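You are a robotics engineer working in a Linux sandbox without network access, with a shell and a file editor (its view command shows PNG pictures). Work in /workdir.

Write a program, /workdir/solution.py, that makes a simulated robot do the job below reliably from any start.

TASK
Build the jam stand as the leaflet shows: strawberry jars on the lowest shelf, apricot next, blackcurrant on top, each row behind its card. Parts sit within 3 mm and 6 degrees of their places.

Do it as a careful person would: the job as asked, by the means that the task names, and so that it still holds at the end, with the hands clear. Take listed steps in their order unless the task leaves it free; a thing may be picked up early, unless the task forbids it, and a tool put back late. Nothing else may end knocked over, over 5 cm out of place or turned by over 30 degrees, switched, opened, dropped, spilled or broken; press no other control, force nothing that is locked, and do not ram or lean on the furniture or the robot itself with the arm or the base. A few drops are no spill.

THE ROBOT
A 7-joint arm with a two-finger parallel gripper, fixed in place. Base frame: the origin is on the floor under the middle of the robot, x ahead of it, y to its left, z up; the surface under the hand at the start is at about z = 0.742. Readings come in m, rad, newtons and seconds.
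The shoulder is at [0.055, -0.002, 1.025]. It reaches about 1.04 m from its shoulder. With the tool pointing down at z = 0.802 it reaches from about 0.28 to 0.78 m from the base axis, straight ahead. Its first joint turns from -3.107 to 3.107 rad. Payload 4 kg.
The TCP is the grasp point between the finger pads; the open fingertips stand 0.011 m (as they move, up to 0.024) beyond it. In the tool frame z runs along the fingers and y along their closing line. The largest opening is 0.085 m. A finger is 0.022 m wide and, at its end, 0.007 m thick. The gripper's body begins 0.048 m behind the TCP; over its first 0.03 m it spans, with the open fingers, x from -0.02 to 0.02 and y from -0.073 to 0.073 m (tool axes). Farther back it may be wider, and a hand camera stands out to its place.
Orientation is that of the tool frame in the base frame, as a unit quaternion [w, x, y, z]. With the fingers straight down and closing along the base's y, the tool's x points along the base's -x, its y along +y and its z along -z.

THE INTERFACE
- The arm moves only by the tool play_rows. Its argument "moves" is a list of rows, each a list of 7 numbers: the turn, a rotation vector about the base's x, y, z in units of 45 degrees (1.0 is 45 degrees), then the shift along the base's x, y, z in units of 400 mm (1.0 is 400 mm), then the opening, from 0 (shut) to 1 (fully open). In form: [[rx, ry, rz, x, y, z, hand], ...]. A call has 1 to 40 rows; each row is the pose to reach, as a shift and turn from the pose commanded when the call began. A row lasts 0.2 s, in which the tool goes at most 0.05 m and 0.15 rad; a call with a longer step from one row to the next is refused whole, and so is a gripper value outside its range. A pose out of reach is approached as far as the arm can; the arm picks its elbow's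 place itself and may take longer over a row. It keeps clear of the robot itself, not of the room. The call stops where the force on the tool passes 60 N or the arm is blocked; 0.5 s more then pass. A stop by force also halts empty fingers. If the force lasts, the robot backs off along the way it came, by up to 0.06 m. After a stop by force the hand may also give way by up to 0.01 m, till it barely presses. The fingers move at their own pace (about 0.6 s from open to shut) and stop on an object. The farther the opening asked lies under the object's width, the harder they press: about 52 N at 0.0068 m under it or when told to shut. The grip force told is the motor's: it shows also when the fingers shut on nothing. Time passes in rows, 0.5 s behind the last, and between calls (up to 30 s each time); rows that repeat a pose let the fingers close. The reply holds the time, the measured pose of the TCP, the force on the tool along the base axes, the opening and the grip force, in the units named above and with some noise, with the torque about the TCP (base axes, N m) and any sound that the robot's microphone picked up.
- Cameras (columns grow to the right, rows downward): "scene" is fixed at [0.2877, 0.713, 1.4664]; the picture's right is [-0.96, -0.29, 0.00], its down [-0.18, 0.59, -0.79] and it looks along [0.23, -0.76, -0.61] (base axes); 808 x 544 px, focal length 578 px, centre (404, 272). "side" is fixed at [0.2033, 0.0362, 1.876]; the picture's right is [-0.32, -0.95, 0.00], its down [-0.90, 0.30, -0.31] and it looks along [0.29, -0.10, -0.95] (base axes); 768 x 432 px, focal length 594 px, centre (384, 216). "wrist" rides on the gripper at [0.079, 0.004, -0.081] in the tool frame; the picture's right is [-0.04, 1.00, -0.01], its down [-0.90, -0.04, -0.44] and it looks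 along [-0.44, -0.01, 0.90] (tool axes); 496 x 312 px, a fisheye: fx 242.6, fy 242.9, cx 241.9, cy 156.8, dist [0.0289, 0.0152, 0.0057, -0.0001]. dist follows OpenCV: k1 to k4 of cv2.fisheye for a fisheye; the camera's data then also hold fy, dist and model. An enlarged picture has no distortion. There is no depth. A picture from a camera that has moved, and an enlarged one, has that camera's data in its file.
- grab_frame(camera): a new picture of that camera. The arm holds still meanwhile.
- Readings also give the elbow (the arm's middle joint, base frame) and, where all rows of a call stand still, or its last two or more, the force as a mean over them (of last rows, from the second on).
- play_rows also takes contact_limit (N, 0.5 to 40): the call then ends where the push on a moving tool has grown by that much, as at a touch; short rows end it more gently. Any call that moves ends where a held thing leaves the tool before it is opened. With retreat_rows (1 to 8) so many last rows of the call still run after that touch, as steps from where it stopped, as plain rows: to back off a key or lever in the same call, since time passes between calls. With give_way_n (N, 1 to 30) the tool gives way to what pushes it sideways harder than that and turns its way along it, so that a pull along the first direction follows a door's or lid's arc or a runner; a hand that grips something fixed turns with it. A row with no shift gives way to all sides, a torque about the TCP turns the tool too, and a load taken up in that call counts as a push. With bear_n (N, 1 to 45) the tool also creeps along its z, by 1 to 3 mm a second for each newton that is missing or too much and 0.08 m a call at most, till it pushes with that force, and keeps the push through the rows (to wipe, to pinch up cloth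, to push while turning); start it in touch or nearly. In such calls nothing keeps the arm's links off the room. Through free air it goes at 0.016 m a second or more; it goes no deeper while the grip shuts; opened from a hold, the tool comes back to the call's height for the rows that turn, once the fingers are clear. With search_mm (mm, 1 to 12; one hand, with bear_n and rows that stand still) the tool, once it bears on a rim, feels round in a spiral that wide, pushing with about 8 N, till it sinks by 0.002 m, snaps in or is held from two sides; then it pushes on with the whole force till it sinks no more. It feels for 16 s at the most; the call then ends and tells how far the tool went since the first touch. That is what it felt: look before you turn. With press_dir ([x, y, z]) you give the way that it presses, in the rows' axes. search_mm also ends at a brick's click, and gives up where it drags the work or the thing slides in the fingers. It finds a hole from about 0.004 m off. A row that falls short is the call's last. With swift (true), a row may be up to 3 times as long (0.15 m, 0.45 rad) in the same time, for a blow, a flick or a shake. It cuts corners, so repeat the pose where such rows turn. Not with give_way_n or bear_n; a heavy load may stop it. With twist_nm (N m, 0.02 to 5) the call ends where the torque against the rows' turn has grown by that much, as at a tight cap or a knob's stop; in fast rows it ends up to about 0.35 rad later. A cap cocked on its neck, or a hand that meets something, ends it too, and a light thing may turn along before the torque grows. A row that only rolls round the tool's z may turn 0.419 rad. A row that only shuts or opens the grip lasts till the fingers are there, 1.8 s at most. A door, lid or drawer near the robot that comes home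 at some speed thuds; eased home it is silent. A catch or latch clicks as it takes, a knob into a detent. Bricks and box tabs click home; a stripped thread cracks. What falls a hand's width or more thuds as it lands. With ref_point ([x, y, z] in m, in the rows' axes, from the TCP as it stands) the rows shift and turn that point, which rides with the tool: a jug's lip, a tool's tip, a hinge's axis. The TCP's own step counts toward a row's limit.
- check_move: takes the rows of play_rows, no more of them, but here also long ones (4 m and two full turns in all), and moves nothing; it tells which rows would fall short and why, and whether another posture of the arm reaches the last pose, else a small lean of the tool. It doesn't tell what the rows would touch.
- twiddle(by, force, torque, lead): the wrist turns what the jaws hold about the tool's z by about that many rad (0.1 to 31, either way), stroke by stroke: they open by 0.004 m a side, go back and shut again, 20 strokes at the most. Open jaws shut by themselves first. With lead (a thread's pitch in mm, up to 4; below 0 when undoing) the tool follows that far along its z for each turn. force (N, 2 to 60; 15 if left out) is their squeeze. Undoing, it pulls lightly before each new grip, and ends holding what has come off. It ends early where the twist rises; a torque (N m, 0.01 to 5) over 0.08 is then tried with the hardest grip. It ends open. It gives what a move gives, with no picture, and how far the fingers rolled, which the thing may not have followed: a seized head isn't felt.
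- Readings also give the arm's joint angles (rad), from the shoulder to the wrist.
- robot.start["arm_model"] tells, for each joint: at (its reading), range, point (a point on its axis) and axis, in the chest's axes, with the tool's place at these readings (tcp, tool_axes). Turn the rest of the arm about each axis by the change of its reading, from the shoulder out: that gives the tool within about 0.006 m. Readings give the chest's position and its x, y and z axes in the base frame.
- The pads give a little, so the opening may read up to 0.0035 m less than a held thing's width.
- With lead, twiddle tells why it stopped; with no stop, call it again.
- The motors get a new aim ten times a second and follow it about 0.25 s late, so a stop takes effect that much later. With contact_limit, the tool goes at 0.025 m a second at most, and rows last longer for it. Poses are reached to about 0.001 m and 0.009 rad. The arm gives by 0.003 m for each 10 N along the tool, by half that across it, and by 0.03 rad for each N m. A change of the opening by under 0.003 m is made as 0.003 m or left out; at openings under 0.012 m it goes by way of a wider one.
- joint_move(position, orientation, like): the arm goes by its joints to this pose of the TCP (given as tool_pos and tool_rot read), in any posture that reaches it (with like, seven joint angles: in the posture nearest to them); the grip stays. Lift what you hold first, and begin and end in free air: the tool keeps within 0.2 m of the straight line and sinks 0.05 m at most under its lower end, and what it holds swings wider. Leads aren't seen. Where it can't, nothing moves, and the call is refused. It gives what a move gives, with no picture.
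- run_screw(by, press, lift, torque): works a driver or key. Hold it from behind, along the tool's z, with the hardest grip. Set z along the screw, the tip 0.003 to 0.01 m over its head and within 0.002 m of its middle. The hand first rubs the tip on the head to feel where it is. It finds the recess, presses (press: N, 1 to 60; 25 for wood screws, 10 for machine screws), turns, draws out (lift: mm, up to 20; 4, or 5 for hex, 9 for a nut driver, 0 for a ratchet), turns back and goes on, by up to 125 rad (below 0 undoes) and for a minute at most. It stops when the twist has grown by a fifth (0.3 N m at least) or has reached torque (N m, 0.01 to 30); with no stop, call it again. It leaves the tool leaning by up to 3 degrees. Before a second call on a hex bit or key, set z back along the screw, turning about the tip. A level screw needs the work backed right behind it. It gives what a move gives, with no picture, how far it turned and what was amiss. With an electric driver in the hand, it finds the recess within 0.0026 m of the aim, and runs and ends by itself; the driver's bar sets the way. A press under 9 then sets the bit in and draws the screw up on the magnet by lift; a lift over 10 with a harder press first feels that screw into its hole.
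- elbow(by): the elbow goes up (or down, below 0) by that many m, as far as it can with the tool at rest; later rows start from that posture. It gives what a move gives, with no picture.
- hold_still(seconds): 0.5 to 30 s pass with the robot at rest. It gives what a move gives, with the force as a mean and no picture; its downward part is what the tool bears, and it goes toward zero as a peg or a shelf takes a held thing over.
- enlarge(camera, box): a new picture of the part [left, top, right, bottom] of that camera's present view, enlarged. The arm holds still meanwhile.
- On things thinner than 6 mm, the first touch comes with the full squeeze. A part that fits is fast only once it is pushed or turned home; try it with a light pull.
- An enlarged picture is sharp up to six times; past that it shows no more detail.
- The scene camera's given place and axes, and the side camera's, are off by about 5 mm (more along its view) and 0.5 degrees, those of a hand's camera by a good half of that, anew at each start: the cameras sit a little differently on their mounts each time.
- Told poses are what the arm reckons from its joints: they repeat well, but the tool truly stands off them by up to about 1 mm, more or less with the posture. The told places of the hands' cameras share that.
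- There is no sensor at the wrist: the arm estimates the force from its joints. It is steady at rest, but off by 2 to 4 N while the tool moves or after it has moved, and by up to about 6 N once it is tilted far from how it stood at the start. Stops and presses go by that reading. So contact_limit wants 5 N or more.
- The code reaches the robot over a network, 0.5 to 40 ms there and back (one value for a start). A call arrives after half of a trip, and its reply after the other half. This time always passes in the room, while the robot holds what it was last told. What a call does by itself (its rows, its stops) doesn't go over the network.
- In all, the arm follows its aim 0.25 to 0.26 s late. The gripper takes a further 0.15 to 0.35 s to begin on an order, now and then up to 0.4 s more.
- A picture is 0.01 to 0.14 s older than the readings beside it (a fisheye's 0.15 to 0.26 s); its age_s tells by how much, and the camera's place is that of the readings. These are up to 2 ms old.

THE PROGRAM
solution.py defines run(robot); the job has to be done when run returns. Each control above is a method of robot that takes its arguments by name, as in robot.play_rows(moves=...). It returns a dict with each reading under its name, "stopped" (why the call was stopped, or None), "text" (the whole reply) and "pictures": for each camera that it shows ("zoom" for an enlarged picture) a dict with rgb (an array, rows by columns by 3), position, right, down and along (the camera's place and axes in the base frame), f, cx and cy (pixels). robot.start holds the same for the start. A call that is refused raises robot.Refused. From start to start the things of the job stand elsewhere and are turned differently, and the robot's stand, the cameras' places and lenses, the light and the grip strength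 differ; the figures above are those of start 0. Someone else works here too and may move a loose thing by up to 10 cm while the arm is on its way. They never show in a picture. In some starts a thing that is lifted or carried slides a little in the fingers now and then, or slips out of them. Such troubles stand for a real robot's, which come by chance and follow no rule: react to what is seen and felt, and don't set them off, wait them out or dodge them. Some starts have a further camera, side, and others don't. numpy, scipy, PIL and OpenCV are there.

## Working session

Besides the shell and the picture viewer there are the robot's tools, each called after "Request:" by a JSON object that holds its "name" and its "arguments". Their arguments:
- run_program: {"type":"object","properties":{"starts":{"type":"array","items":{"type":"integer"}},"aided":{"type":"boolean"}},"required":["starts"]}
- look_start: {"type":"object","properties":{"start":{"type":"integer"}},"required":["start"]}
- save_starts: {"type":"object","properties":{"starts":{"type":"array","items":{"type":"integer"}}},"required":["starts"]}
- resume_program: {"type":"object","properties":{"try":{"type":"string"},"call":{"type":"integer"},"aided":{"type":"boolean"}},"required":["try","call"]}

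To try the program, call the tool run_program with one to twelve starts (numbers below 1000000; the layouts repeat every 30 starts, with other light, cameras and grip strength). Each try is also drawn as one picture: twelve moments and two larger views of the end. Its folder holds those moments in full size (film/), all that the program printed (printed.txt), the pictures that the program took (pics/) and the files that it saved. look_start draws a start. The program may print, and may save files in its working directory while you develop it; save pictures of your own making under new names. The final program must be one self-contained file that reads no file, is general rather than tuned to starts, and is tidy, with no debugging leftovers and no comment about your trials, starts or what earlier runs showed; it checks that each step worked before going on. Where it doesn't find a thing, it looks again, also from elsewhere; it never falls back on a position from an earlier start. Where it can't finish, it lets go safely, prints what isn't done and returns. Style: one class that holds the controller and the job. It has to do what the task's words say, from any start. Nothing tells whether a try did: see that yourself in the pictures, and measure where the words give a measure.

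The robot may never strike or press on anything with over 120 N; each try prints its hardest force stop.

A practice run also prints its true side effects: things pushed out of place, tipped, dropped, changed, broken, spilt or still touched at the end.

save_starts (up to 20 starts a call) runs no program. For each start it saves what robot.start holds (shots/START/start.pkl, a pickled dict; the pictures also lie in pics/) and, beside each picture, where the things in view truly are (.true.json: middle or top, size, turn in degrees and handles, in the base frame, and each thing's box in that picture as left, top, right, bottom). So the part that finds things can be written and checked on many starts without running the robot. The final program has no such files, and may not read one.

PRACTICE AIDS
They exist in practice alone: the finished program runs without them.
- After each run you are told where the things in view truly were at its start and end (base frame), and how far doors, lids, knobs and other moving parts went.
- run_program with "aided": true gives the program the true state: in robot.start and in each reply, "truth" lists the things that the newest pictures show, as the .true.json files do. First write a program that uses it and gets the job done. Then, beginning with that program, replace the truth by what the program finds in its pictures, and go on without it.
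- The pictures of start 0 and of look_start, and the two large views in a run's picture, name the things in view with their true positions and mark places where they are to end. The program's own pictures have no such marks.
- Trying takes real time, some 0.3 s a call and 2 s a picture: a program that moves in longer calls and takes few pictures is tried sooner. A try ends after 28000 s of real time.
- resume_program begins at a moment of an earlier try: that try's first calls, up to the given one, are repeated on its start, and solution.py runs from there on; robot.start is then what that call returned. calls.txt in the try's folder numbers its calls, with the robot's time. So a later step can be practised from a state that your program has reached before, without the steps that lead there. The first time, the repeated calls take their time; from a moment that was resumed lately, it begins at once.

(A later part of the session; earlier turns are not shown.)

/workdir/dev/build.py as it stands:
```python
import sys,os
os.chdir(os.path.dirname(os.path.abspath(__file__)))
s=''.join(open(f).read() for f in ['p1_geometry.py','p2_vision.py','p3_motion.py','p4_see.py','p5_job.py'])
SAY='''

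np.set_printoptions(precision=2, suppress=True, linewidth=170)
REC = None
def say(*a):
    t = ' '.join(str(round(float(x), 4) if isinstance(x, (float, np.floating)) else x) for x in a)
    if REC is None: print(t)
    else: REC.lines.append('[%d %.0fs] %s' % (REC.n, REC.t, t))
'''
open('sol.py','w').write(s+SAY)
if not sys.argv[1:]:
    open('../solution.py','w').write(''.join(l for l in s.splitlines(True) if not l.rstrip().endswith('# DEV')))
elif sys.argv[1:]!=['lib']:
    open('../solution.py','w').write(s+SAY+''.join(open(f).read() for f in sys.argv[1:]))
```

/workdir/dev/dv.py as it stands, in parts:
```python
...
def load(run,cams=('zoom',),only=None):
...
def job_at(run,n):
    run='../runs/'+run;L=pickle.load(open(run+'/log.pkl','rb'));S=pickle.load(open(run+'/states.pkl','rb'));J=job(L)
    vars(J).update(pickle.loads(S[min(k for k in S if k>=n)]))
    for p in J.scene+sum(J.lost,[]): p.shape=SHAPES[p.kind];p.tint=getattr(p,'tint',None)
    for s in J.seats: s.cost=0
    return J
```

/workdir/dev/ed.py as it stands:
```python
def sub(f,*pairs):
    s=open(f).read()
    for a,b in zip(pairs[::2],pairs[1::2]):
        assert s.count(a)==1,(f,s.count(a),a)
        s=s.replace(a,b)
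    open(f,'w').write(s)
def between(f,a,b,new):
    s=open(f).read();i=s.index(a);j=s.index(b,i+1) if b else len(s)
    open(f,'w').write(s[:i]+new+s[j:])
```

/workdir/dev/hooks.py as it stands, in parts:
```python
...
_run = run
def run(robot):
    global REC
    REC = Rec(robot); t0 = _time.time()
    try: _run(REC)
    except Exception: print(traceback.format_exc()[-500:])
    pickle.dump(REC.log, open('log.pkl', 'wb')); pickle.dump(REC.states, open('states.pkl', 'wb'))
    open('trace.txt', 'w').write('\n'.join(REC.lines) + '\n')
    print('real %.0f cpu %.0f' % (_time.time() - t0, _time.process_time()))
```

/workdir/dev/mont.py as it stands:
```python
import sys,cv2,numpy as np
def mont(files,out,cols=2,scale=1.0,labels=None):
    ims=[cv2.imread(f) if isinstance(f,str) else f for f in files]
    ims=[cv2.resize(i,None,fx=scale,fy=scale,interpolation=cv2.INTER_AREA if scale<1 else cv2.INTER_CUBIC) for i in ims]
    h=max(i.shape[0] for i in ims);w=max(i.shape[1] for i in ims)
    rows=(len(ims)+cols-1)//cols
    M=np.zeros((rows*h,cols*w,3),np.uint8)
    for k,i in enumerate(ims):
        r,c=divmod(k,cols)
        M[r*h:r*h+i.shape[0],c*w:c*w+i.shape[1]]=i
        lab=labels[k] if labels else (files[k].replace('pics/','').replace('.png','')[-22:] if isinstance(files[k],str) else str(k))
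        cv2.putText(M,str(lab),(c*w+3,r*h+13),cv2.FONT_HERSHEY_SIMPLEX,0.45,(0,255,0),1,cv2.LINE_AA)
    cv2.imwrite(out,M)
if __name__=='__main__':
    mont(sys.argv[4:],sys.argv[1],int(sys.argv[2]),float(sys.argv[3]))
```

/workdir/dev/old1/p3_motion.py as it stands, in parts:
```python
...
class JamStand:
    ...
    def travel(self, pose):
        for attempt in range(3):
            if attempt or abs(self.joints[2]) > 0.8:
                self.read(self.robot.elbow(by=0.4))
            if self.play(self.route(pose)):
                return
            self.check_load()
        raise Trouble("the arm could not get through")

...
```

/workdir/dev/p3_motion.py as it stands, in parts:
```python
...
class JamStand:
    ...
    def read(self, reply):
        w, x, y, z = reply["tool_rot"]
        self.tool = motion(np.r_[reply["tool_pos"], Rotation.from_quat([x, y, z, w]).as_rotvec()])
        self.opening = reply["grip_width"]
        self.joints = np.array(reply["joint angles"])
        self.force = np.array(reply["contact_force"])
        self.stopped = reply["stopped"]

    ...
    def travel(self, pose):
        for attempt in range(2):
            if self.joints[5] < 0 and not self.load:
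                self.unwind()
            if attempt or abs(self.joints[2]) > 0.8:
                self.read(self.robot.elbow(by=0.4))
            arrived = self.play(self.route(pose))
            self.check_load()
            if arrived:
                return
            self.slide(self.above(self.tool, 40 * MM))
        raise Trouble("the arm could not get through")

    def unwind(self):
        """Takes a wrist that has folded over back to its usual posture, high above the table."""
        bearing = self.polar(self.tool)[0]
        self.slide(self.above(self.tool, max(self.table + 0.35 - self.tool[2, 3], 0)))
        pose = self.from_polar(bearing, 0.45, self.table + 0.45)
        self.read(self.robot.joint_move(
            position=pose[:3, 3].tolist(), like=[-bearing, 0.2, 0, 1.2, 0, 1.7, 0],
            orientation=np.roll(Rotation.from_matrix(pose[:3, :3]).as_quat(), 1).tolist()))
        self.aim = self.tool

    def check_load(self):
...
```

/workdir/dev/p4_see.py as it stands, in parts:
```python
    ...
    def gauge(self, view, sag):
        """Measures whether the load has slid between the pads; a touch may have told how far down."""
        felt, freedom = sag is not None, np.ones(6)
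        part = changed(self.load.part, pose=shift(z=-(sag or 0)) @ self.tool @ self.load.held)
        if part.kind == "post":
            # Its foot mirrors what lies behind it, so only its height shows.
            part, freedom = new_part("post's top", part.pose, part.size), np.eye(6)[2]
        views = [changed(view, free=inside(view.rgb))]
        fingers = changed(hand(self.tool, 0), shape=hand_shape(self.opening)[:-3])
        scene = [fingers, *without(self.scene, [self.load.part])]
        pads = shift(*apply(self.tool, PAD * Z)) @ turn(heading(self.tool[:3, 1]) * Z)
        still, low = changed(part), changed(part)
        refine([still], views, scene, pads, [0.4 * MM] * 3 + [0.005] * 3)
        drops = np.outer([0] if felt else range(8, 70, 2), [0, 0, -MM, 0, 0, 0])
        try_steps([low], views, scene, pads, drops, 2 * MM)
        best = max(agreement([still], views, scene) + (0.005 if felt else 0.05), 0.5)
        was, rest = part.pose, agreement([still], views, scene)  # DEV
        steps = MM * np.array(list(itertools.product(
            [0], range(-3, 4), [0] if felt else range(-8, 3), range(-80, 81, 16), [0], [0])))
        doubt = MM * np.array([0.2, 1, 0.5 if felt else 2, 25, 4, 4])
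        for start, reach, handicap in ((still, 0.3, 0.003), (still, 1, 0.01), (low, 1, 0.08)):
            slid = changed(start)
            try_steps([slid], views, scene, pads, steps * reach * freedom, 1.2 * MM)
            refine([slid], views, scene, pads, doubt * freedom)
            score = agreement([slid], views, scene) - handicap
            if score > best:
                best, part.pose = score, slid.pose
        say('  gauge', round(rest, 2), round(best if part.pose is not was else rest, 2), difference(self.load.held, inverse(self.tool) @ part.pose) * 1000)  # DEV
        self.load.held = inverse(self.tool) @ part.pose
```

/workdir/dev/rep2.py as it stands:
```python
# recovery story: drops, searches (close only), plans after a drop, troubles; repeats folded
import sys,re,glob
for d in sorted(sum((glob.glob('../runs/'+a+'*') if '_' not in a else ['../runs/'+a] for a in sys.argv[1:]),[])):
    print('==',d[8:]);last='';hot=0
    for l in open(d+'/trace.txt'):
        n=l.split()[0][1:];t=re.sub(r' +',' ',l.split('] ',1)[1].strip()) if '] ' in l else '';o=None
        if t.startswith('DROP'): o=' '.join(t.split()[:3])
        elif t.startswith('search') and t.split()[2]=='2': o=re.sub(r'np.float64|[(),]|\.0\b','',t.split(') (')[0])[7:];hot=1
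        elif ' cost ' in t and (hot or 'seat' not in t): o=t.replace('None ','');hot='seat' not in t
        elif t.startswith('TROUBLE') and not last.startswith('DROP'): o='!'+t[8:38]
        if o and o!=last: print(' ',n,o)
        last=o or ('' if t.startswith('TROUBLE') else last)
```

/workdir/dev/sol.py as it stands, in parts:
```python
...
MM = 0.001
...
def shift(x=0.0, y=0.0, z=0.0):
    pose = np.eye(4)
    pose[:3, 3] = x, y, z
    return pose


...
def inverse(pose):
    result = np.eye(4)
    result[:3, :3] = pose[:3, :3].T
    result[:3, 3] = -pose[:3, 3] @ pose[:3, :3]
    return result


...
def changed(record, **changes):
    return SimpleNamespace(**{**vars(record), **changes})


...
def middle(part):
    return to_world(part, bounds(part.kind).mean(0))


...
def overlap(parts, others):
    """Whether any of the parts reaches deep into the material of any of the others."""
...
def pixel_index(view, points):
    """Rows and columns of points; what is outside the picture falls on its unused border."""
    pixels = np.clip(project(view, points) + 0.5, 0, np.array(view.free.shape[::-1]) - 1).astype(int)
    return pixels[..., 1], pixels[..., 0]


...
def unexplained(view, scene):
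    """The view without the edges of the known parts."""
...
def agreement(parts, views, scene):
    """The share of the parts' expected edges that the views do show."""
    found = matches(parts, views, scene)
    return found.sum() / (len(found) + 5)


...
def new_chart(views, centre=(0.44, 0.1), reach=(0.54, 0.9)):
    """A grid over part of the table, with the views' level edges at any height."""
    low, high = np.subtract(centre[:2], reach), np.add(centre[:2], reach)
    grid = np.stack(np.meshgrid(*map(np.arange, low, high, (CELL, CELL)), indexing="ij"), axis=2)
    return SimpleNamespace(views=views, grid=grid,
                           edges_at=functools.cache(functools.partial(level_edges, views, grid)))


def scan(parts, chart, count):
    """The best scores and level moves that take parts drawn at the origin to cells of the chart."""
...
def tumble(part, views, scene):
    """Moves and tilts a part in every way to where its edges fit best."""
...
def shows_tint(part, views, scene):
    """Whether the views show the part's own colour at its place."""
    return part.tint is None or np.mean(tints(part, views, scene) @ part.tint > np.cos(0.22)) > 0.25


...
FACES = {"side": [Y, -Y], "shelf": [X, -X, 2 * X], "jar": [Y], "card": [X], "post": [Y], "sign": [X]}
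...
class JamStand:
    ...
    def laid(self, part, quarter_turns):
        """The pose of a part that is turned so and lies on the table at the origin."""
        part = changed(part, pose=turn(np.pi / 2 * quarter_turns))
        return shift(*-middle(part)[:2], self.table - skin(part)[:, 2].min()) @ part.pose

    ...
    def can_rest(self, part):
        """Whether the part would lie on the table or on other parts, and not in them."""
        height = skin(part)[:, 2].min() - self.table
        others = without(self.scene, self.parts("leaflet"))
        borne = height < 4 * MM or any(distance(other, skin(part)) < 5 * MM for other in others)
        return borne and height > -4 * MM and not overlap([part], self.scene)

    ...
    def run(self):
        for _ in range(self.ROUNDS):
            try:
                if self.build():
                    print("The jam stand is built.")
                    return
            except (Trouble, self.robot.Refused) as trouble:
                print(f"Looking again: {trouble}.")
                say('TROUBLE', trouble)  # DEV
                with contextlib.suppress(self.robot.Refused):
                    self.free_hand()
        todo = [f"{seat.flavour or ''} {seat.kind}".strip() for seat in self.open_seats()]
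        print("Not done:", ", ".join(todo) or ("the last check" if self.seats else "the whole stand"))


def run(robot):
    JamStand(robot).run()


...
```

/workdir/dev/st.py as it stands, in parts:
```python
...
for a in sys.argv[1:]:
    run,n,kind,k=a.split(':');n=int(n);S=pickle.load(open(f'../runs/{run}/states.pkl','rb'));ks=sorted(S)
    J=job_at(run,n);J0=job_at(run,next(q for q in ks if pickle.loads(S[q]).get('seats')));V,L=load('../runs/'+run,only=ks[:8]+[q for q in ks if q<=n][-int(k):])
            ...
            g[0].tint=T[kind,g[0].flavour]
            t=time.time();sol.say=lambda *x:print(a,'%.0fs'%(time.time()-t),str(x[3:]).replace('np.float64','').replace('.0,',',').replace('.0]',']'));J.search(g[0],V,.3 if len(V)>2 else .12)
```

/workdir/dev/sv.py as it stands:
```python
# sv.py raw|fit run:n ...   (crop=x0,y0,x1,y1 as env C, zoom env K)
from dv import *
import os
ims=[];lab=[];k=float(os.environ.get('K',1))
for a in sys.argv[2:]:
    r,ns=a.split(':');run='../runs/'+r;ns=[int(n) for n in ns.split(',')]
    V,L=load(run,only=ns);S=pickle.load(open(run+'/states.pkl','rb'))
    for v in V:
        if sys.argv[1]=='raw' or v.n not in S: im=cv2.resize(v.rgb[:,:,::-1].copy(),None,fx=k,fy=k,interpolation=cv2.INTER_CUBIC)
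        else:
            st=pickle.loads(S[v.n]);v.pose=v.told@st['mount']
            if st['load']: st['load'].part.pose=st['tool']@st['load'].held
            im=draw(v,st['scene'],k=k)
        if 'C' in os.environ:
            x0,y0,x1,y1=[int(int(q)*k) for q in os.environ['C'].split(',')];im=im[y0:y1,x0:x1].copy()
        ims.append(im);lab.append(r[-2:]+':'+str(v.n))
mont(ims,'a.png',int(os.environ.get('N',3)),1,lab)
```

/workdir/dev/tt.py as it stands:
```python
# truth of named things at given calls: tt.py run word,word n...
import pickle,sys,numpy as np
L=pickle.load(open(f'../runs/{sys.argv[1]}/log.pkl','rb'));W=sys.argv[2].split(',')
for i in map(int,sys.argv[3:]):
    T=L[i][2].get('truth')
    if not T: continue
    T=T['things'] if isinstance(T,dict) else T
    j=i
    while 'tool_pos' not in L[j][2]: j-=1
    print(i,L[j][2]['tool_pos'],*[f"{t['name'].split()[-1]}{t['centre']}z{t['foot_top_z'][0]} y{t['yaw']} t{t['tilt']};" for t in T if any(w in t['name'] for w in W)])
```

```bash
cd /workdir/dev; export OMP_NUM_THREADS=1; for s in 41 43 44; do echo == $s; grep -B3 "shelf did not go" ../runs/017_start$s/trace.txt | sed 's/  */ /g' | cut -c1-90 | sed -n '1,3p;7,8p'; done; python3 - <<'E'
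import pickle,numpy as np
L=pickle.load(open('../runs/017_start42/log.pkl','rb'))
for i in (10,13,16,17,18,19,20,21,22):
    n,kw,r=L[i]
    if 'tool_pos' in r: print(i,n,len(kw.get('moves',[])),r['tool_pos'],r['joint angles'],r['text'].split('\n')[0][:120] if not r['text'].startswith('time') else '')
print(L[18][2]['text'][-250:])
E
python3 - <<'E'
import subprocess,os
a=[]
for s,w in ((40,'side'),(41,'shelf'),(43,'shelf'),(44,'shelf')):
    n=[l.split()[0][1:] for l in open(f'../runs/017_start{s}/trace.txt') if w+' did not go' in l][0];a.append(f'017_start{s}:{n}')
subprocess.run(['python3','sv.py','fit',*a],env={**os.environ,'N':'4','K':'.56'})
E
```

```text
== 41
[156 318s] closed 63.3 62.9 [ 0.19 0.08 -0.66 0.1 1.15 0.99]
[160 324s] gauge 0.89 0.89 [-0. 0. 0. -0. -0. -0.]
[160 324s] locate base 3 0.31 [ 0.35 -0.64 -6.42]
[206 400s] gauge 0.88 0.88 [-0. -0. 0. 0. -0. -0.]
[206 400s] locate base 3 0.27 [ 0.43 -0.52 -6.58]
== 43
[184 365s] closed 54.8 54.6 [-0.61 -0.25 0.52 1.29 -1.53 1.96]
[188 374s] gauge 0.88 0.88 [ 0. -0. -0. 0. 0. 0.]
[188 374s] locate base 4 0.3 [ 0.58 -0.13 -2.68]
[240 462s] gauge 0.9 0.9 [ 0. -0. -0. -0. -0. -0.]
[240 462s] locate base 4 0.32 [ 0.41 -0.2 -1.24]
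== 44
[236 432s] closed 55.1 54.9 [-0.11 0.51 0.1 0.36 1.97 -4.63]
[240 439s] gauge 0.85 0.85 [-0. -0. -0. 0. -0. 0.]
[240 439s] locate base 5 0.35 [-0.17 -0.04 0. ]
[289 516s] gauge 0.86 0.86 [-0. 0. 0. 0. -0. -0.]
[289 516s] locate base 5 0.36 [0.29 0.9 0.72]
10 play_rows 7 [0.2084, 0.3498, 1.0802] [0.515, 0.764, -1.438, 1.274, 0.579, 1.937, 3.021] 
13 elbow 0 [0.2088, 0.3496, 1.0803] [0.517, 0.737, -1.386, 1.276, 0.55, 1.918, 3.058] 
17 elbow 0 [0.0227, 0.3787, 1.0803] [0.749, 0.616, -1.602, 1.538, 0.616, 1.614, 3.025] 
18 play_rows 19 [0.0212, 0.4244, 1.0792] [0.988, 1.084, -2.117, 1.484, 1.134, 2.049, 3.063] 
19 play_rows 3 [0.0202, 0.4231, 1.0848] [0.99, 1.07, -2.114, 1.473, 1.127, 2.053, 3.058] 
20 elbow 0 [0.0203, 0.423, 1.0849] [0.99, 1.068, -2.114, 1.473, 1.126, 2.053, 3.058] 
21 play_rows 16 [0.0203, 0.4229, 1.085] [0.986, 1.07, -2.121, 1.482, 1.129, 2.047, 3.061] 
22 play_rows 3 [0.0193, 0.4214, 1.0904] [0.988, 1.058, -2.121, 1.471, 1.122, 2.051, 3.056] 
 row 4 (row 4: joint 6, 7 at its end (1 is at the shoulder); short by 0.004 m and 0.035 rad)
joints allow a turn about the tool's z of: [6.283, 0.0]
chest position: [0.0, 0.0001, 1.0249]
chest axes: [[1.0, 0.0, 0.0], [0.0, 1.0, 0.0], [0.0, 0.0, 1.0]]
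```

View /workdir/dev/a.png

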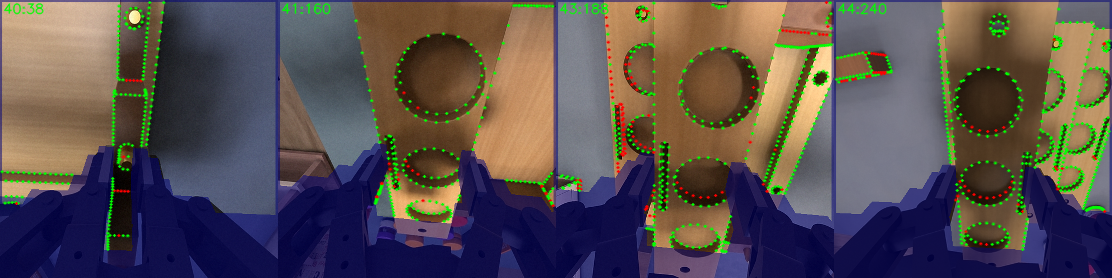

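```bash
cd /workdir/dev; export OMP_NUM_THREADS=1; python3 - <<'E'
import pickle,numpy as np,glob
np.set_printoptions(precision=1,suppress=True,linewidth=170)
for d in sorted(glob.glob('../runs/01[367]*'))[::2]+['../runs/014_start12']:
    L=pickle.load(open(d+'/log.pkl','rb'));J=np.array([L[i-1][2]['joint angles'] for i in range(len(L)) if L[i][0]=='enlarge'][:8])
    A=np.array([r['joint angles'] for _,_,r in L if 'joint angles' in r])
    print(d[8:],'j2',J[:4,1],'j3',J[:5,2],'j7',J[:4,6],'max j3 %.1f'%abs(A[:,2]).max(),'elbow',sum(n=='elbow' for n,_,_ in L),'jm',sum(n=='joint_move' for n,_,_ in L))
print(np.array(L[0][2]['arm_model']['range']).T[1])
E
```

```text
013_start3 j2 [0.2 0.4 0.4 0.2] j3 [ 0.5  0.3  0.1 -0.1 -0.5] j7 [-2.5 -2.5 -2.6 -2.6] max j3 0.8 elbow 2 jm 0
013_start5 j2 [0.2 0.4 0.4 0.2] j3 [ 0.2 -0.  -0.2 -0.4  0.1] j7 [2.6 2.6 2.5 2.5] max j3 1.0 elbow 1 jm 0
013_start7 j2 [0.2 0.4 0.4 0.2] j3 [ 0.  -0.2 -0.4 -0.6 -1. ] j7 [-2.6 -2.7 -2.7 -2.7] max j3 1.0 elbow 4 jm 0
016_start16 j2 [0.2 0.4 0.4 0.2] j3 [-0.2  0.1  0.3  0.4  0.9] j7 [2.6 2.6 2.7 2.7] max j3 1.3 elbow 7 jm 0
016_start22 j2 [0.2 0.4 0.4 0.2] j3 [ 0.6  0.4  0.2 -0.  -0.4] j7 [-2.5 -2.5 -2.5 -2.6] max j3 0.8 elbow 1 jm 0
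016_start28 j2 [0.2 0.4 0.4 0.2] j3 [ 0.9  0.7  0.5  0.3 -0.1] j7 [-2.4 -2.3 -2.4 -2.5] max j3 1.0 elbow 5 jm 0
017_start40 j2 [0.2 0.4 0.4 0.2] j3 [ 0.7  0.5  0.3  0.1 -0.2] j7 [-2.4 -2.4 -2.5 -2.6] max j3 0.8 elbow 1 jm 0
017_start42 j2 [0.6 0.8 0.8 0.7] j3 [-1.6 -1.5 -1.4 -1.7 -1.9] j7 [3.1 3.  3.  3. ] max j3 2.1 elbow 84 jm 0
017_start44 j2 [0.2 0.4 0.4 0.2] j3 [ 0.  -0.2 -0.4 -0.6 -0. ] j7 [2.6 2.5 2.5 2.5] max j3 0.9 elbow 1 jm 0
014_start12 j2 [0.2 0.4 0.5 0.3] j3 [-0.8 -0.4 -0.6 -0.8  0.1] j7 [2.4 2.4 2.4 2.4] max j3 1.6 elbow 22 jm 0
[3.1 2.2 3.1 2.5 3.1 2.  3.1]
```

```bash
cd /workdir/dev; export OMP_NUM_THREADS=1; python3 - <<'E'
from ed import *
sub('p4_see.py',"        self.load.held = inverse(self.tool) @ part.pose\n","        self.load.part.pose, self.load.held = part.pose, inverse(self.tool) @ part.pose\n")
sub('p3_motion.py','''        for attempt in range(2):
            if self.joints[5] < 0 and not self.load:
                self.unwind()
            if attempt or abs(self.joints[2]) > 0.8:
''','''        for attempt in range(3):
            swivel = abs(self.joints[2])
            if attempt == 2 or not self.load and (swivel > 1.2 or self.joints[5] < 0):
                self.unwind()
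            elif attempt or swivel > 0.8:
''','''"""Takes a wrist that has folded over back to its usual posture, high above the table."""''','''"""Takes a swivelled elbow or a folded wrist back to the usual posture, high above the table."""''')
sub('hooks.py',"def run(robot):\n","_print = print; SAID = []\ndef print(*a):\n    if a not in SAID: _print(*a)\n    SAID.append(a)\ndef run(robot):\n")
E
python3 build.py hooks.py drop.py; python3 rep2.py 017_start41 017_start43 017_start44 017_start45 | cut -c1-90 | awk '/==/{c=0} c++<9'; grep -h -A1 "DROP slide" ../runs/017*/trace.txt | sed 's/  */ /g'
```

```text
== 017_start41
  37 DROP side 0.02
  81 side 2 0.7 305 [335 -124 778] [-1 -0.07 -0]
  81 side [-1. -0. -0.] cost 44.25 [ 0. 64.8 82.08] pitch 110
  105 side seat cost 20.24 [ 0. 64.8 82.08] pitch 50
  160 !the shelf did not go into its 
== 017_start43
  59 DROP slide side
  83 DROP shelf 0.1
  127 shelf 2 0.92 189 [547 214 743] [0 0.04 -1]
  127 shelf [1. 0. 0.] cost 8.66 [ 0. 0. 14.07] pitch 140
  149 shelf seat cost 4.26 [ 0. 0. 14.07] pitch 50
  188 !the shelf did not go into its 
== 017_start44
  38 !the side did not go into its p
  116 DROP side 0.18
  158 side 2 0.73 309 [332 330 787] [0 0 1]
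  158 side seat cost 1.64 [ 0. 17.93 45.29] pitch 1
  240 !the shelf did not go into its 
== 017_start45
  38 !the side did not go into its p
  83 !the side is not in the hand as
  122 side 2 0.61 184 [402 364 800] [0 -0 1]
  122 side seat cost 0.62 [ 0. 19.74 49.88] pitch 1
  134 DROP side 0.0
  193 !the side did not go into its p
  429 !the side is not in the hand as
  470 !the side did not go into its p
[59 107s] DROP slide side 30
[65 115s] gauge 0.45 0.76 [ 4.15 0. 29.41 -0.67 -1.51 0.84]
```

```bash
cd /workdir/dev; f(){ echo "== $1"; awk -F'[[ ]' "\$2>=$2 && \$2<=$3" ../runs/017_start$1/trace.txt | grep -v -E "stop stopped in row [0-9]*: the force|hues|base view|scatter|find " | sed 's/  */ /g' | cut -c1-125 | head -${4:-12}; }; f 45 74 83;  f 45 420 429; python3 tt.py 017_start45 side 79 82 83 85 | cut -c1-150
```

```text
== 45
[74 141s] locate side 1 0.84 [ 0.18 0.36 -1.72]
[76 144s] trim [-0.35 -0.26 -0.17 -0.01 -0.51 0.25] [-0.35 -0.26 -0.17]
[79 150s] closed 15.5 15.6 [ 0.3 0.21 0.09 1.72 -5.39 2.22]
[82 153s] gauge 0.85 0.85 [ 0. -0. 0. 0. -0. 0.]
[83 157s] stop stopped in row 17: the held thing left the tool; the command [-0.19 0.63 22.6 -1.4 -1.49 1.08]
[83 157s] TROUBLE the side is not in the hand as it should be
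== 45
[421 748s] locate side 1 0.8 [-0.52 -0.02 -0.22]
[423 750s] trim [-0.47 -0.61 0.34 -0.42 0.18 -0.09] [-0.47 -0.61 0.34]
[426 756s] closed 15.5 15.6 [-0.69 -0.95 0.09 -1.84 0.79 -0.75]
[427 757s] stop stopped in row 5: the held thing left the tool; the commande [ -0.42 -1.26 -47.91 2.89 -3.42 -0.75]
[429 758s] gauge 0.25 0.25 [-0. 0. 0. -0. -0. -0.]
[429 758s] TROUBLE the side is not in the hand as it should be
79 [0.2915, 0.1278, 0.8033] side[0.281, 0.143, 0.794]z0.742 y-144.0 t0; side[0.336, 0.15, 0.794]z0.742 y-153.0 t0;
82 [0.2916, 0.127, 0.8933] side[0.281, 0.142, 0.884]z0.833 y-144.0 t0; side[0.336, 0.15, 0.794]z0.742 y-153.0 t0;
83 [0.4159, 0.3764, 0.8706] side[0.403, 0.363, 0.802]z0.751 y-51.0 t0; side[0.336, 0.15, 0.794]z0.742 y-153.0 t0;
85 [0.4155, 0.3767, 0.9394] side[0.403, 0.363, 0.802]z0.751 y-51.0 t0; side[0.336, 0.15, 0.794]z0.742 y-153.0 t0;
```

Request:
{"name": "run_program", "arguments": {"starts": [42], "aided": true}}

```text
start 42: the program ran to its end; ended at 168 s after 114 calls; force stops 0; side effects: js side0 was dropped, not set down; picture: runs/018_start42/film.png
truly, at the start (base frame, m): jam stand base middle [0.366, 0.396, 0.748], turned 47.0 degrees; stepped side middle [0.211, 0.25, 0.784], turned -134.0 degrees; sign post middle [0.543, 0.316, 0.828], turned -13.0 degrees; stepped side middle [0.253, 0.306, 0.784], turned -132.0 degrees; sign post middle [0.589, 0.289, 0.828], turned -56.0 degrees; jar shelf middle [0.055, 0.457, 0.739], turned 142.0 degrees; flavour card middle [0.629, 0.237, 0.758], turned 149.0 degrees; strawberry jam jar middle [0.483, 0.26, 0.753], turned -109.0 degrees; strawberry jam jar middle [0.538, 0.083, 0.753], turned 76.0 degrees; strawberry jam jar middle [0.493, 0.144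, 0.753], turned -86.0 degrees; jar shelf middle [0.081, 0.543, 0.739], turned -42.0 degrees; flavour card middle [0.683, 0.26, 0.758], turned -30.0 degrees; apricot jam jar middle [0.539, 0.198, 0.753], turned -28.0 degrees; apricot jam jar middle [0.484, 0.032, 0.753], turned -52.0 degrees; apricot jam jar middle [0.589, 0.141, 0.753], turned -37.0 degrees; jar shelf middle [0.101, 0.633, 0.739], turned -40.0 degrees
truly, at the end (base frame, m): jam stand base middle [0.366, 0.396, 0.748], turned 47.0 degrees; stepped side middle [0.36, 0.381, 0.803], turned -7.0 degrees; sign post middle [0.543, 0.316, 0.828], turned -13.0 degrees; stepped side middle [0.298, 0.309, 0.792], turned 47.0 degrees; sign post middle [0.589, 0.289, 0.828], turned -56.0 degrees; jar shelf middle [0.055, 0.457, 0.739], turned 142.0 degrees; flavour card middle [0.629, 0.237, 0.758], turned 149.0 degrees; strawberry jam jar middle [0.483, 0.26, 0.753], turned -109.0 degrees; strawberry jam jar middle [0.538, 0.083, 0.753], turned 76.0 degrees; strawberry jam jar middle [0.493, 0.144, 0.753], turned -86.0 degrees; jar shelf middle [0.081, 0.543, 0.739], turned -42.0 degrees; flavour card middle [0.683, 0.26, 0.758], turned -30.0 degrees; apricot jam jar middle [0.539, 0.198, 0.753], turned -28.0 degrees; apricot jam jar middle [0.484, 0.032, 0.753], turned -52.0 degrees; apricot jam jar middle [0.589, 0.141, 0.753], turned -37.0 degrees; jar shelf middle [0.101, 0.633, 0.739], turned -40.0 degrees
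Looking again: the side is not in the hand as it should be.
Looking again: it found no way there; nothing moved.
Not done: side, shelf, shelf, shelf, strawberry jar, strawberry jar, strawberry jar, apricot jar, apricot jar, apricot jar, blackcurrant jar, blackcurrant jar, blackcurrant jar, strawberry card, apricot card, blackcurrant card, post, post, sign
real 174 cpu 59
```

```bash
cd /workdir/dev; export OMP_NUM_THREADS=1; python3 - <<'E'
import pickle,numpy as np
np.set_printoptions(precision=2,suppress=True,linewidth=170)
L=pickle.load(open('../runs/018_start42/log.pkl','rb'));last=0
for i,(n,kw,r) in enumerate(L):
    if 'joint angles' in r and (abs(np.array(r['joint angles'])-last).max()>.5 or n in('joint_move','elbow')):
        last=np.array(r['joint angles']);print(i,n,np.array(r['tool_pos']),last)
a=L[0][2]['arm_model'];print(np.array(a['point']).tolist(),np.array(a['axis']).round(2).tolist(),a['at'],a['tcp'])
E
sed -n '80,90p' ../runs/018_start42/calls.txt
```

```text
0 start [ 0.5  -0.    1.05] [-0.69  0.53 -1.12  1.44  0.47  1.46  2.71]
1 elbow [ 0.5  -0.    1.05] [-0.46  0.39 -0.67  1.45  0.24  1.39  2.93]
2 play_rows [0.43 0.06 1.08] [-0.75  0.58 -1.56  1.54  0.59  1.59  3.06]
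6 joint_move [0.5  0.08 1.19] [ 0.06  0.36 -0.19  0.94  0.07  1.84 -0.05]
7 play_rows [0.36 0.24 1.08] [ 0.74  0.39  0.12  1.31 -0.04  1.75 -2.56]
13 play_rows [0.02 0.38 1.08] [ 1.43  0.18 -0.29  1.56  0.06  1.41 -2.66]
16 play_rows [0.03 0.62 1.08] [ 1.26  0.54 -0.64  1.21  0.41  1.1  -0.62]
22 play_rows [0.54 0.39 1.08] [ 0.42  0.5  -0.46  1.22  0.29  1.07 -0.07]
28 play_rows [0.27 0.29 0.87] [ 0.55  0.53 -0.76  2.01  0.67  0.92  0.69]
39 play_rows [0.28 0.32 0.84] [ 0.65  0.51 -0.23  2.   -0.1   0.65 -1.51]
66 play_rows [0.35 0.39 0.94] [ 0.62  0.57 -0.49  1.51  0.28  1.14  0.03]
69 play_rows [0.43 0.48 0.84] [ 0.62  1.   -0.68  1.11  0.59  1.21  1.14]
73 play_rows [0.03 0.38 1.08] [ 0.75  0.48 -1.41  1.54  0.47  1.53  2.09]
[[0.06, 0.0, -0.1284], [0.0566, -0.0042, 0.0], [0.1345, -0.0764, 0.1817], [0.2145, -0.1385, 0.3662], [0.401, -0.0473, 0.3471], [0.4968, -0.0034, 0.3359], [0.4968, -0.0034, 0.1685]] [[0.0, 0.0, 1.0], [0.63, 0.77, 0.0], [-0.39, 0.32, -0.86], [-0.32, 0.83, 0.45], [-0.9, -0.41, 0.11], [-0.41, 0.91, -0.0], [-0.0, 0.0, 1.0]] [-0.68766, 0.52866, -1.1212, 1.44094, 0.47525, 1.46451, 2.71434] [0.497, -0.0034, 0.0264]
80 151.9 s play_rows
81 152.6 s play_rows
82 153.4 s play_rows
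83 154.2 s play_rows
84 154.9 s play_rows
85 155.7 s play_rows
86 156.4 s play_rows
87 157.1 s play_rows
88 157.9 s play_rows
89 158.7 s play_rows
90 159.4 s play_rows
```

```bash
cd /workdir/dev; export OMP_NUM_THREADS=1; python3 - <<'E'
from ed import *
sub('p3_motion.py','''        self.read(self.robot.joint_move(
            position=pose[:3, 3].tolist(), like=[-bearing, 0.2, 0, 1.2, 0, 1.7, 0],
            orientation=np.roll(Rotation.from_matrix(pose[:3, :3]).as_quat(), 1).tolist()))
        self.aim = self.tool
''','''        with contextlib.suppress(self.robot.Refused):
            self.read(self.robot.joint_move(
                position=pose[:3, 3].tolist(), like=[bearing, 0.3, 0, 1, 0, 1.8, 0],
                orientation=np.roll(Rotation.from_matrix(pose[:3, :3]).as_quat(), 1).tolist()))
            self.aim = self.tool
        say('  unwind', self.joints)  # DEV
''')
E
python3 build.py hooks.py drop.py
```

```text
(no output)
```

Request:
{"name": "run_program", "arguments": {"starts": [42,40], "aided": true}}

```text
start 42: the program ran to its end; ended at 1313 s after 526 calls; force stops 0; side effects: none; picture: runs/019_start42/film.png
truly, at the start (base frame, m): jam stand base middle [0.366, 0.396, 0.748], turned 47.0 degrees; stepped side middle [0.211, 0.25, 0.784], turned -134.0 degrees; sign post middle [0.543, 0.316, 0.828], turned -13.0 degrees; stepped side middle [0.253, 0.306, 0.784], turned -132.0 degrees; sign post middle [0.589, 0.289, 0.828], turned -56.0 degrees; jar shelf middle [0.055, 0.457, 0.739], turned 142.0 degrees; flavour card middle [0.629, 0.237, 0.758], turned 149.0 degrees; strawberry jam jar middle [0.483, 0.26, 0.753], turned -109.0 degrees; strawberry jam jar middle [0.538, 0.083, 0.753], turned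 76.0 degrees; strawberry jam jar middle [0.493, 0.144, 0.753], turned -86.0 degrees; jar shelf middle [0.081, 0.543, 0.739], turned -42.0 degrees; flavour card middle [0.683, 0.26, 0.758], turned -30.0 degrees; apricot jam jar middle [0.539, 0.198, 0.753], turned -28.0 degrees; apricot jam jar middle [0.484, 0.032, 0.753], turned -52.0 degrees; apricot jam jar middle [0.589, 0.141, 0.753], turned -37.0 degrees; jar shelf middle [0.101, 0.633, 0.739], turned -40.0 degrees
truly, at the end (base frame, m): jam stand base middle [0.367, 0.396, 0.748], turned 48.0 degrees; stepped side middle [0.485, 0.513, 0.749], turned -132.0 degrees; sign post middle [0.543, 0.316, 0.828], turned -13.0 degrees; stepped side middle [0.298, 0.308, 0.792], turned 48.0 degrees; sign post middle [0.589, 0.289, 0.828], turned -56.0 degrees; jar shelf middle [0.055, 0.457, 0.739], turned 142.0 degrees; flavour card middle [0.629, 0.237, 0.758], turned 149.0 degrees; strawberry jam jar middle [0.483, 0.26, 0.753], turned -109.0 degrees; strawberry jam jar middle [0.538, 0.083, 0.753], turned 76.0 degrees; strawberry jam jar middle [0.493, 0.144, 0.753], turned -86.0 degrees; jar shelf middle [0.081, 0.543, 0.739], turned -42.0 degrees; flavour card middle [0.683, 0.26, 0.758], turned -30.0 degrees; apricot jam jar middle [0.539, 0.198, 0.753], turned -28.0 degrees; apricot jam jar middle [0.484, 0.032, 0.753], turned -52.0 degrees; apricot jam jar middle [0.589, 0.141, 0.753], turned -37.0 degrees; jar shelf middle [0.101, 0.633, 0.739], turned -40.0 degrees
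Looking again: the side is not in the hand as it should be.
Looking again: a side was not found.
Looking again: the hand can't get at the side.
Not done: side, shelf, shelf, shelf, strawberry jar, strawberry jar, strawberry jar, apricot jar, apricot jar, apricot jar, blackcurrant jar, blackcurrant jar, blackcurrant jar, strawberry card, apricot card, blackcurrant card, post, post, sign
real 1768 cpu 849

start 40: the program ran to its end; ended at 1158 s after 685 calls; force stops 0; side effects: none; picture: runs/019_start40/film.png
truly, at the start (base frame, m): jam stand base middle [0.636, 0.057, 0.757], turned -166.0 degrees; stepped side middle [0.308, 0.005, 0.792], turned -168.0 degrees; sign post middle [0.603, -0.144, 0.834], turned -90.0 degrees; stepped side middle [0.37, -0.022, 0.792], turned 172.0 degrees; sign post middle [0.623, -0.192, 0.834], turned 121.0 degrees; jar shelf middle [0.256, 0.278, 0.748], turned 101.0 degrees; flavour card middle [0.65, -0.318, 0.766], turned 113.0 degrees; strawberry jam jar middle [0.386, -0.331, 0.761], turned -90.0 degrees; strawberry jam jar middle [0.555, -0.327, 0.761], turned -167.0 degrees; strawberry jam jar middle [0.534, -0.254, 0.761], turned -66.0 degrees; jar shelf middle [0.356, 0.29, 0.748], turned -89.0 degrees; flavour card middle [0.68, -0.269, 0.766], turned 113.0 degrees; apricot jam jar middle [0.457, -0.335, 0.761], turned -82.0 degrees; apricot jam jar middle [0.525, -0.167, 0.761], turned -114.0 degrees; apricot jam jar middle [0.359, -0.158, 0.761], turned 109.0 degrees; jar shelf middle [0.457, 0.325, 0.748], turned -76.0 degrees
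truly, at the end (base frame, m): jam stand base middle [0.636, 0.057, 0.757], turned -166.0 degrees; stepped side middle [0.739, 0.091, 0.8], turned -166.0 degrees; sign post middle [0.731, -0.025, 0.837], turned -84.0 degrees; stepped side middle [0.53, 0.039, 0.8], turned -166.0 degrees; sign post middle [0.589, -0.059, 0.837], turned 116.0 degrees; jar shelf middle [0.634, 0.065, 0.817], turned -166.0 degrees; flavour card middle [0.614, 0.149, 0.799], turned 14.0 degrees; strawberry jam jar middle [0.621, 0.12, 0.806], turned -30.0 degrees; strawberry jam jar middle [0.683, 0.136, 0.806], turned -127.0 degrees; strawberry jam jar middle [0.558, 0.105, 0.806], turned -53.0 degrees; jar shelf middle [0.619, 0.126, 0.787], turned -166.0 degrees; flavour card middle [0.629, 0.088, 0.828], turned 14.0 degrees; apricot jam jar middle [0.636, 0.06, 0.835], turned -28.0 degrees; apricot jam jar middle [0.699, 0.076, 0.835], turned -65.0 degrees; apricot jam jar middle [0.573, 0.045, 0.835], turned 155.0 degrees; jar shelf middle [0.65, 0.005, 0.846], turned -166.0 degrees
Looking again: the side is not in the hand as it should be.
Looking again: row 1 steps farther than a row can; nothing moved.
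Looking again: the post is not in the hand as it should be.
Looking again: the post does not sit right.
The jam stand is built.
real 1186 cpu 231
```

```bash
cd /workdir/dev; export OMP_NUM_THREADS=1; python3 rep2.py 019 | cut -c1-90 | awk '/==/{c=0} c++<14'; grep -B4 "steps farther" ../runs/019_start40/trace.txt | sed 's/  */ /g' | cut -c1-130; grep -m2 unwind ../runs/019_start42/trace.txt; python3 tt.py 019_start42 side 69 100 | cut -c1-150; python3 - <<'E'
from dv import *
S=pickle.load(open('../runs/019_start42/states.pkl','rb'))
n=[int(l.split()[0][1:]) for l in open('../runs/019_start42/trace.txt') if 'search side 2' in l]
V,L=load('../runs/019_start42',only=[n[0],n[-1]]+[k for k in sorted(S) if k<n[-1]][-1:])
mont([v.rgb[:,:,::-1].copy() for v in V],'a.png',3,.55,[str(v.n) for v in V])
E
```

```text
== 019_start40
  58 DROP side 0.01
  102 side 2 0.78 348 [431 9 792] [-0 -0 1]
  102 side seat cost 0.32 [ 0. 19.8 50.03] pitch 1
  139 DROP shelf 0.52
  546 DROP post 0.53
  589 post 2 0.9 105 [386 -493 748] [1 -0 -0]
  589 post seat cost 5.18 [ 0. 0. 104.23] pitch 50
  610 !the post does not sit right
== 019_start42
  61 DROP side 0.6
  105 side 2 0.7 251 [317 381 767] [1 0.07 0.02]
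  105 side [ 1. -0. -0.] cost 50.16 [ 0. 64.2 81.32] pitch 79
  129 side [0. 0. 1.] cost 22.71 [ 0. 64.2 81.32] pitch 50
  150 side seat cost 0.49 [ 0. 20.33 51.36] pitch 1
  164 !the side is not in the hand as
  205 side 2
  205 !a side was not found
  336 side 2 0.46 118 [-51 1010 740] [1 0 0]
  336 !a side was not found
  393 side 2 0.48 129 [-52 1009 740] [1 -0 0]
  393 !a side was not found
  450 side 2 0.5 148 [-53 1008 740] [1 -0 0]
[134 267s] trim [ 0.37 0.24 -0.22 -0.16 -0.16 0.09] [ 0.37 0.24 -0.22]
[137 271s] closed 60.8 60.7 [ 0.37 -0.06 0.19 -2.81 -2.85 0.82]
[139 274s] stop stopped in row 5: the held thing left the tool; the commande [-65.33 29.7 -0.11 5.39 6.49 323.19]
[139 274s] DROP shelf 0.52 [423. 270.4 853.6]
[139 274s] TROUBLE row 1 steps farther than a row can; nothing moved
[6 15s]   unwind [ 0.16  0.36 -0.01  0.95  0.01  1.84 -0.  ]
[72 151s]   unwind [ 1.63  0.35 -0.04  0.99  0.01  1.8  -0.01]
69 [0.0265, 0.3783, 1.0795] side[0.316, 0.38, 0.768]z0.75 y-42.0 t86; side[0.298, 0.308, 0.792]z0.74 y48.0 t0;
100 [0.3297, 0.3649, 0.9672] side[0.316, 0.38, 0.768]z0.75 y-42.0 t86; side[0.298, 0.308, 0.792]z0.74 y48.0 t0;
```

View /workdir/dev/a.png

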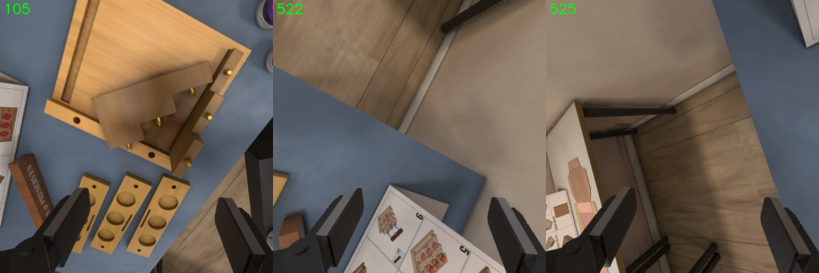

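```bash
cd /workdir/dev; export OMP_NUM_THREADS=1; awk -F'[[ ]' '$2>=160 && $2<=262' ../runs/019_start42/trace.txt | grep -E "search|stop|locate side|gauge" | sed 's/np.float64//g;s/  */ /g' | cut -c1-160; python3 tt.py 019_start42 side 163 164 170 | cut -c1-100; python3 - <<'E'
from dv import *
S=sorted(pickle.load(open('../runs/019_start42/states.pkl','rb')))
ks=[k for k in S if 164<k<=205];V,L=load('../runs/019_start42',only=ks)
V=[v for v in V if v.free[pixel_index(v,np.array([.485,.513,.749]))]]
mont([v.rgb[:,:,::-1].copy() for v in V][:4],'a.png',4,.55,[str(v.n) for v in V][:4]);print(ks,[v.n for v in V])
E
```

```text
[161 333s] gauge 0.81 0.81 [ 0. -0. 0. -0. 0. 0.]
[193 385s] locate side 1 0.66 [-0.04 0.09 0.08]
[193 385s] locate side 1 0.02 [-1.42 -1.07 12.24]
[199 411s] locate side 1 0.0 [ 0.6 -0.84 -0.83]
[199 411s] search side 8 ((0.54), 47, [384.0, 712.0, 740.0], [1.0, 0.0, -0.0])
[205 450s] search side 2
[230 494s] locate side 1 0.72 [-0.02 -0.18 1.86]
[230 494s] search side 8
[255 558s] locate side 1 0.73 [-0.01 -0.14 1.63]
[255 558s] search side 8
163 [0.4329, 0.4834, 0.8402] side[0.485, 0.513, 0.749]z0.724 y-132.0 t106; side[0.298, 0.308, 0.792]
164 [0.4329, 0.4834, 0.8402] side[0.485, 0.513, 0.749]z0.724 y-132.0 t106; side[0.298, 0.308, 0.792]
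170 [0.0254, 0.3779, 1.0792] side[0.485, 0.513, 0.749]z0.724 y-132.0 t106; side[0.298, 0.308, 0.792]
[170, 175, 178, 181, 184, 187, 190, 193, 196, 199, 202, 205] [170, 175, 187, 190, 196, 199, 202]
```

View /workdir/dev/a.png

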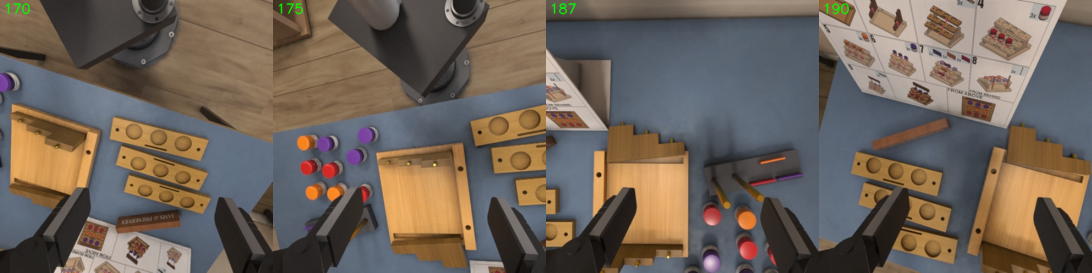

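```bash
cd /workdir/dev; export OMP_NUM_THREADS=1 OPENBLAS_NUM_THREADS=1; cat > sd.py <<'E'
from dv import *
run='019_start42';S=sorted(pickle.load(open(f'../runs/{run}/states.pkl','rb')));J=job_at(run,202);V,L=load('../runs/'+run,only=[k for k in S if k<=193][-8:])
for v in V: v.pose=v.told@J.mount
p=J.lost[0][0];V=[unexplained(v,J.scene) for v in V];c=np.array([.485,.513,.749]);print(middle(p),p.misses)
chart=new_chart(V,c,.3)
pats=[[changed(p,pose=shift(z=h)@J.laid(p,f))] for f in FACES['side'] for h in np.arange(0,121,12)*MM]
pk=sorted([(s,changed(q[0],pose=m@q[0].pose)) for q in pats for s,m in scan(q,chart,60)],key=lambda a:-a[0])
for s,g in pk[:10]:
    a=middle(g);o=overlap([g],J.scene);t=shows_tint(g,V,J.scene);tumble(g,V,J.scene)
    print('%.2f'%s,a,o,t,'->',middle(g),g.pose[2,:3],'%.2f'%agreement([g],V,J.scene),J.can_rest(g),shows_tint(g,V,J.scene))
E
python3 sd.py
```

```text
[0.379 0.385 0.803] 2
0.45 [0.485 0.513 0.752] True True -> [0.485 0.512 0.751] [-0.959  0.037 -0.281] 0.53 True True
0.39 [0.485 0.513 0.74 ] True True -> [0.485 0.512 0.751] [-0.959  0.037 -0.281] 0.53 True True
0.38 [0.449 0.705 0.74 ] True True -> [0.446 0.715 0.73 ] [-0.993  0.048 -0.104] 0.24 False True
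0.36 [0.485 0.513 0.764] False True -> [0.485 0.512 0.751] [-0.959  0.037 -0.282] 0.54 True True
0.35 [0.389 0.713 0.788] False True -> [0.395 0.714 0.789] [-0.976  0.035 -0.216] 0.19 False False
0.34 [0.381 0.705 0.764] False False -> [0.372 0.703 0.772] [-0.994 -0.027 -0.104] 0.31 False True
0.34 [0.349 0.737 0.824] False True -> [0.349 0.731 0.826] [-0.993  0.003  0.119] 0.40 False True
0.34 [0.349 0.729 0.848] False True -> [0.348 0.729 0.84 ] [-0.995  0.027  0.1  ] 0.44 False True
0.34 [0.385 0.709 0.74 ] False True -> [0.392 0.709 0.738] [ 0.999  0.021 -0.036] 0.23 True True
0.33 [0.349 0.729 0.836] False True -> [0.348 0.73  0.84 ] [-0.982  0.165  0.095] 0.44 False True
```

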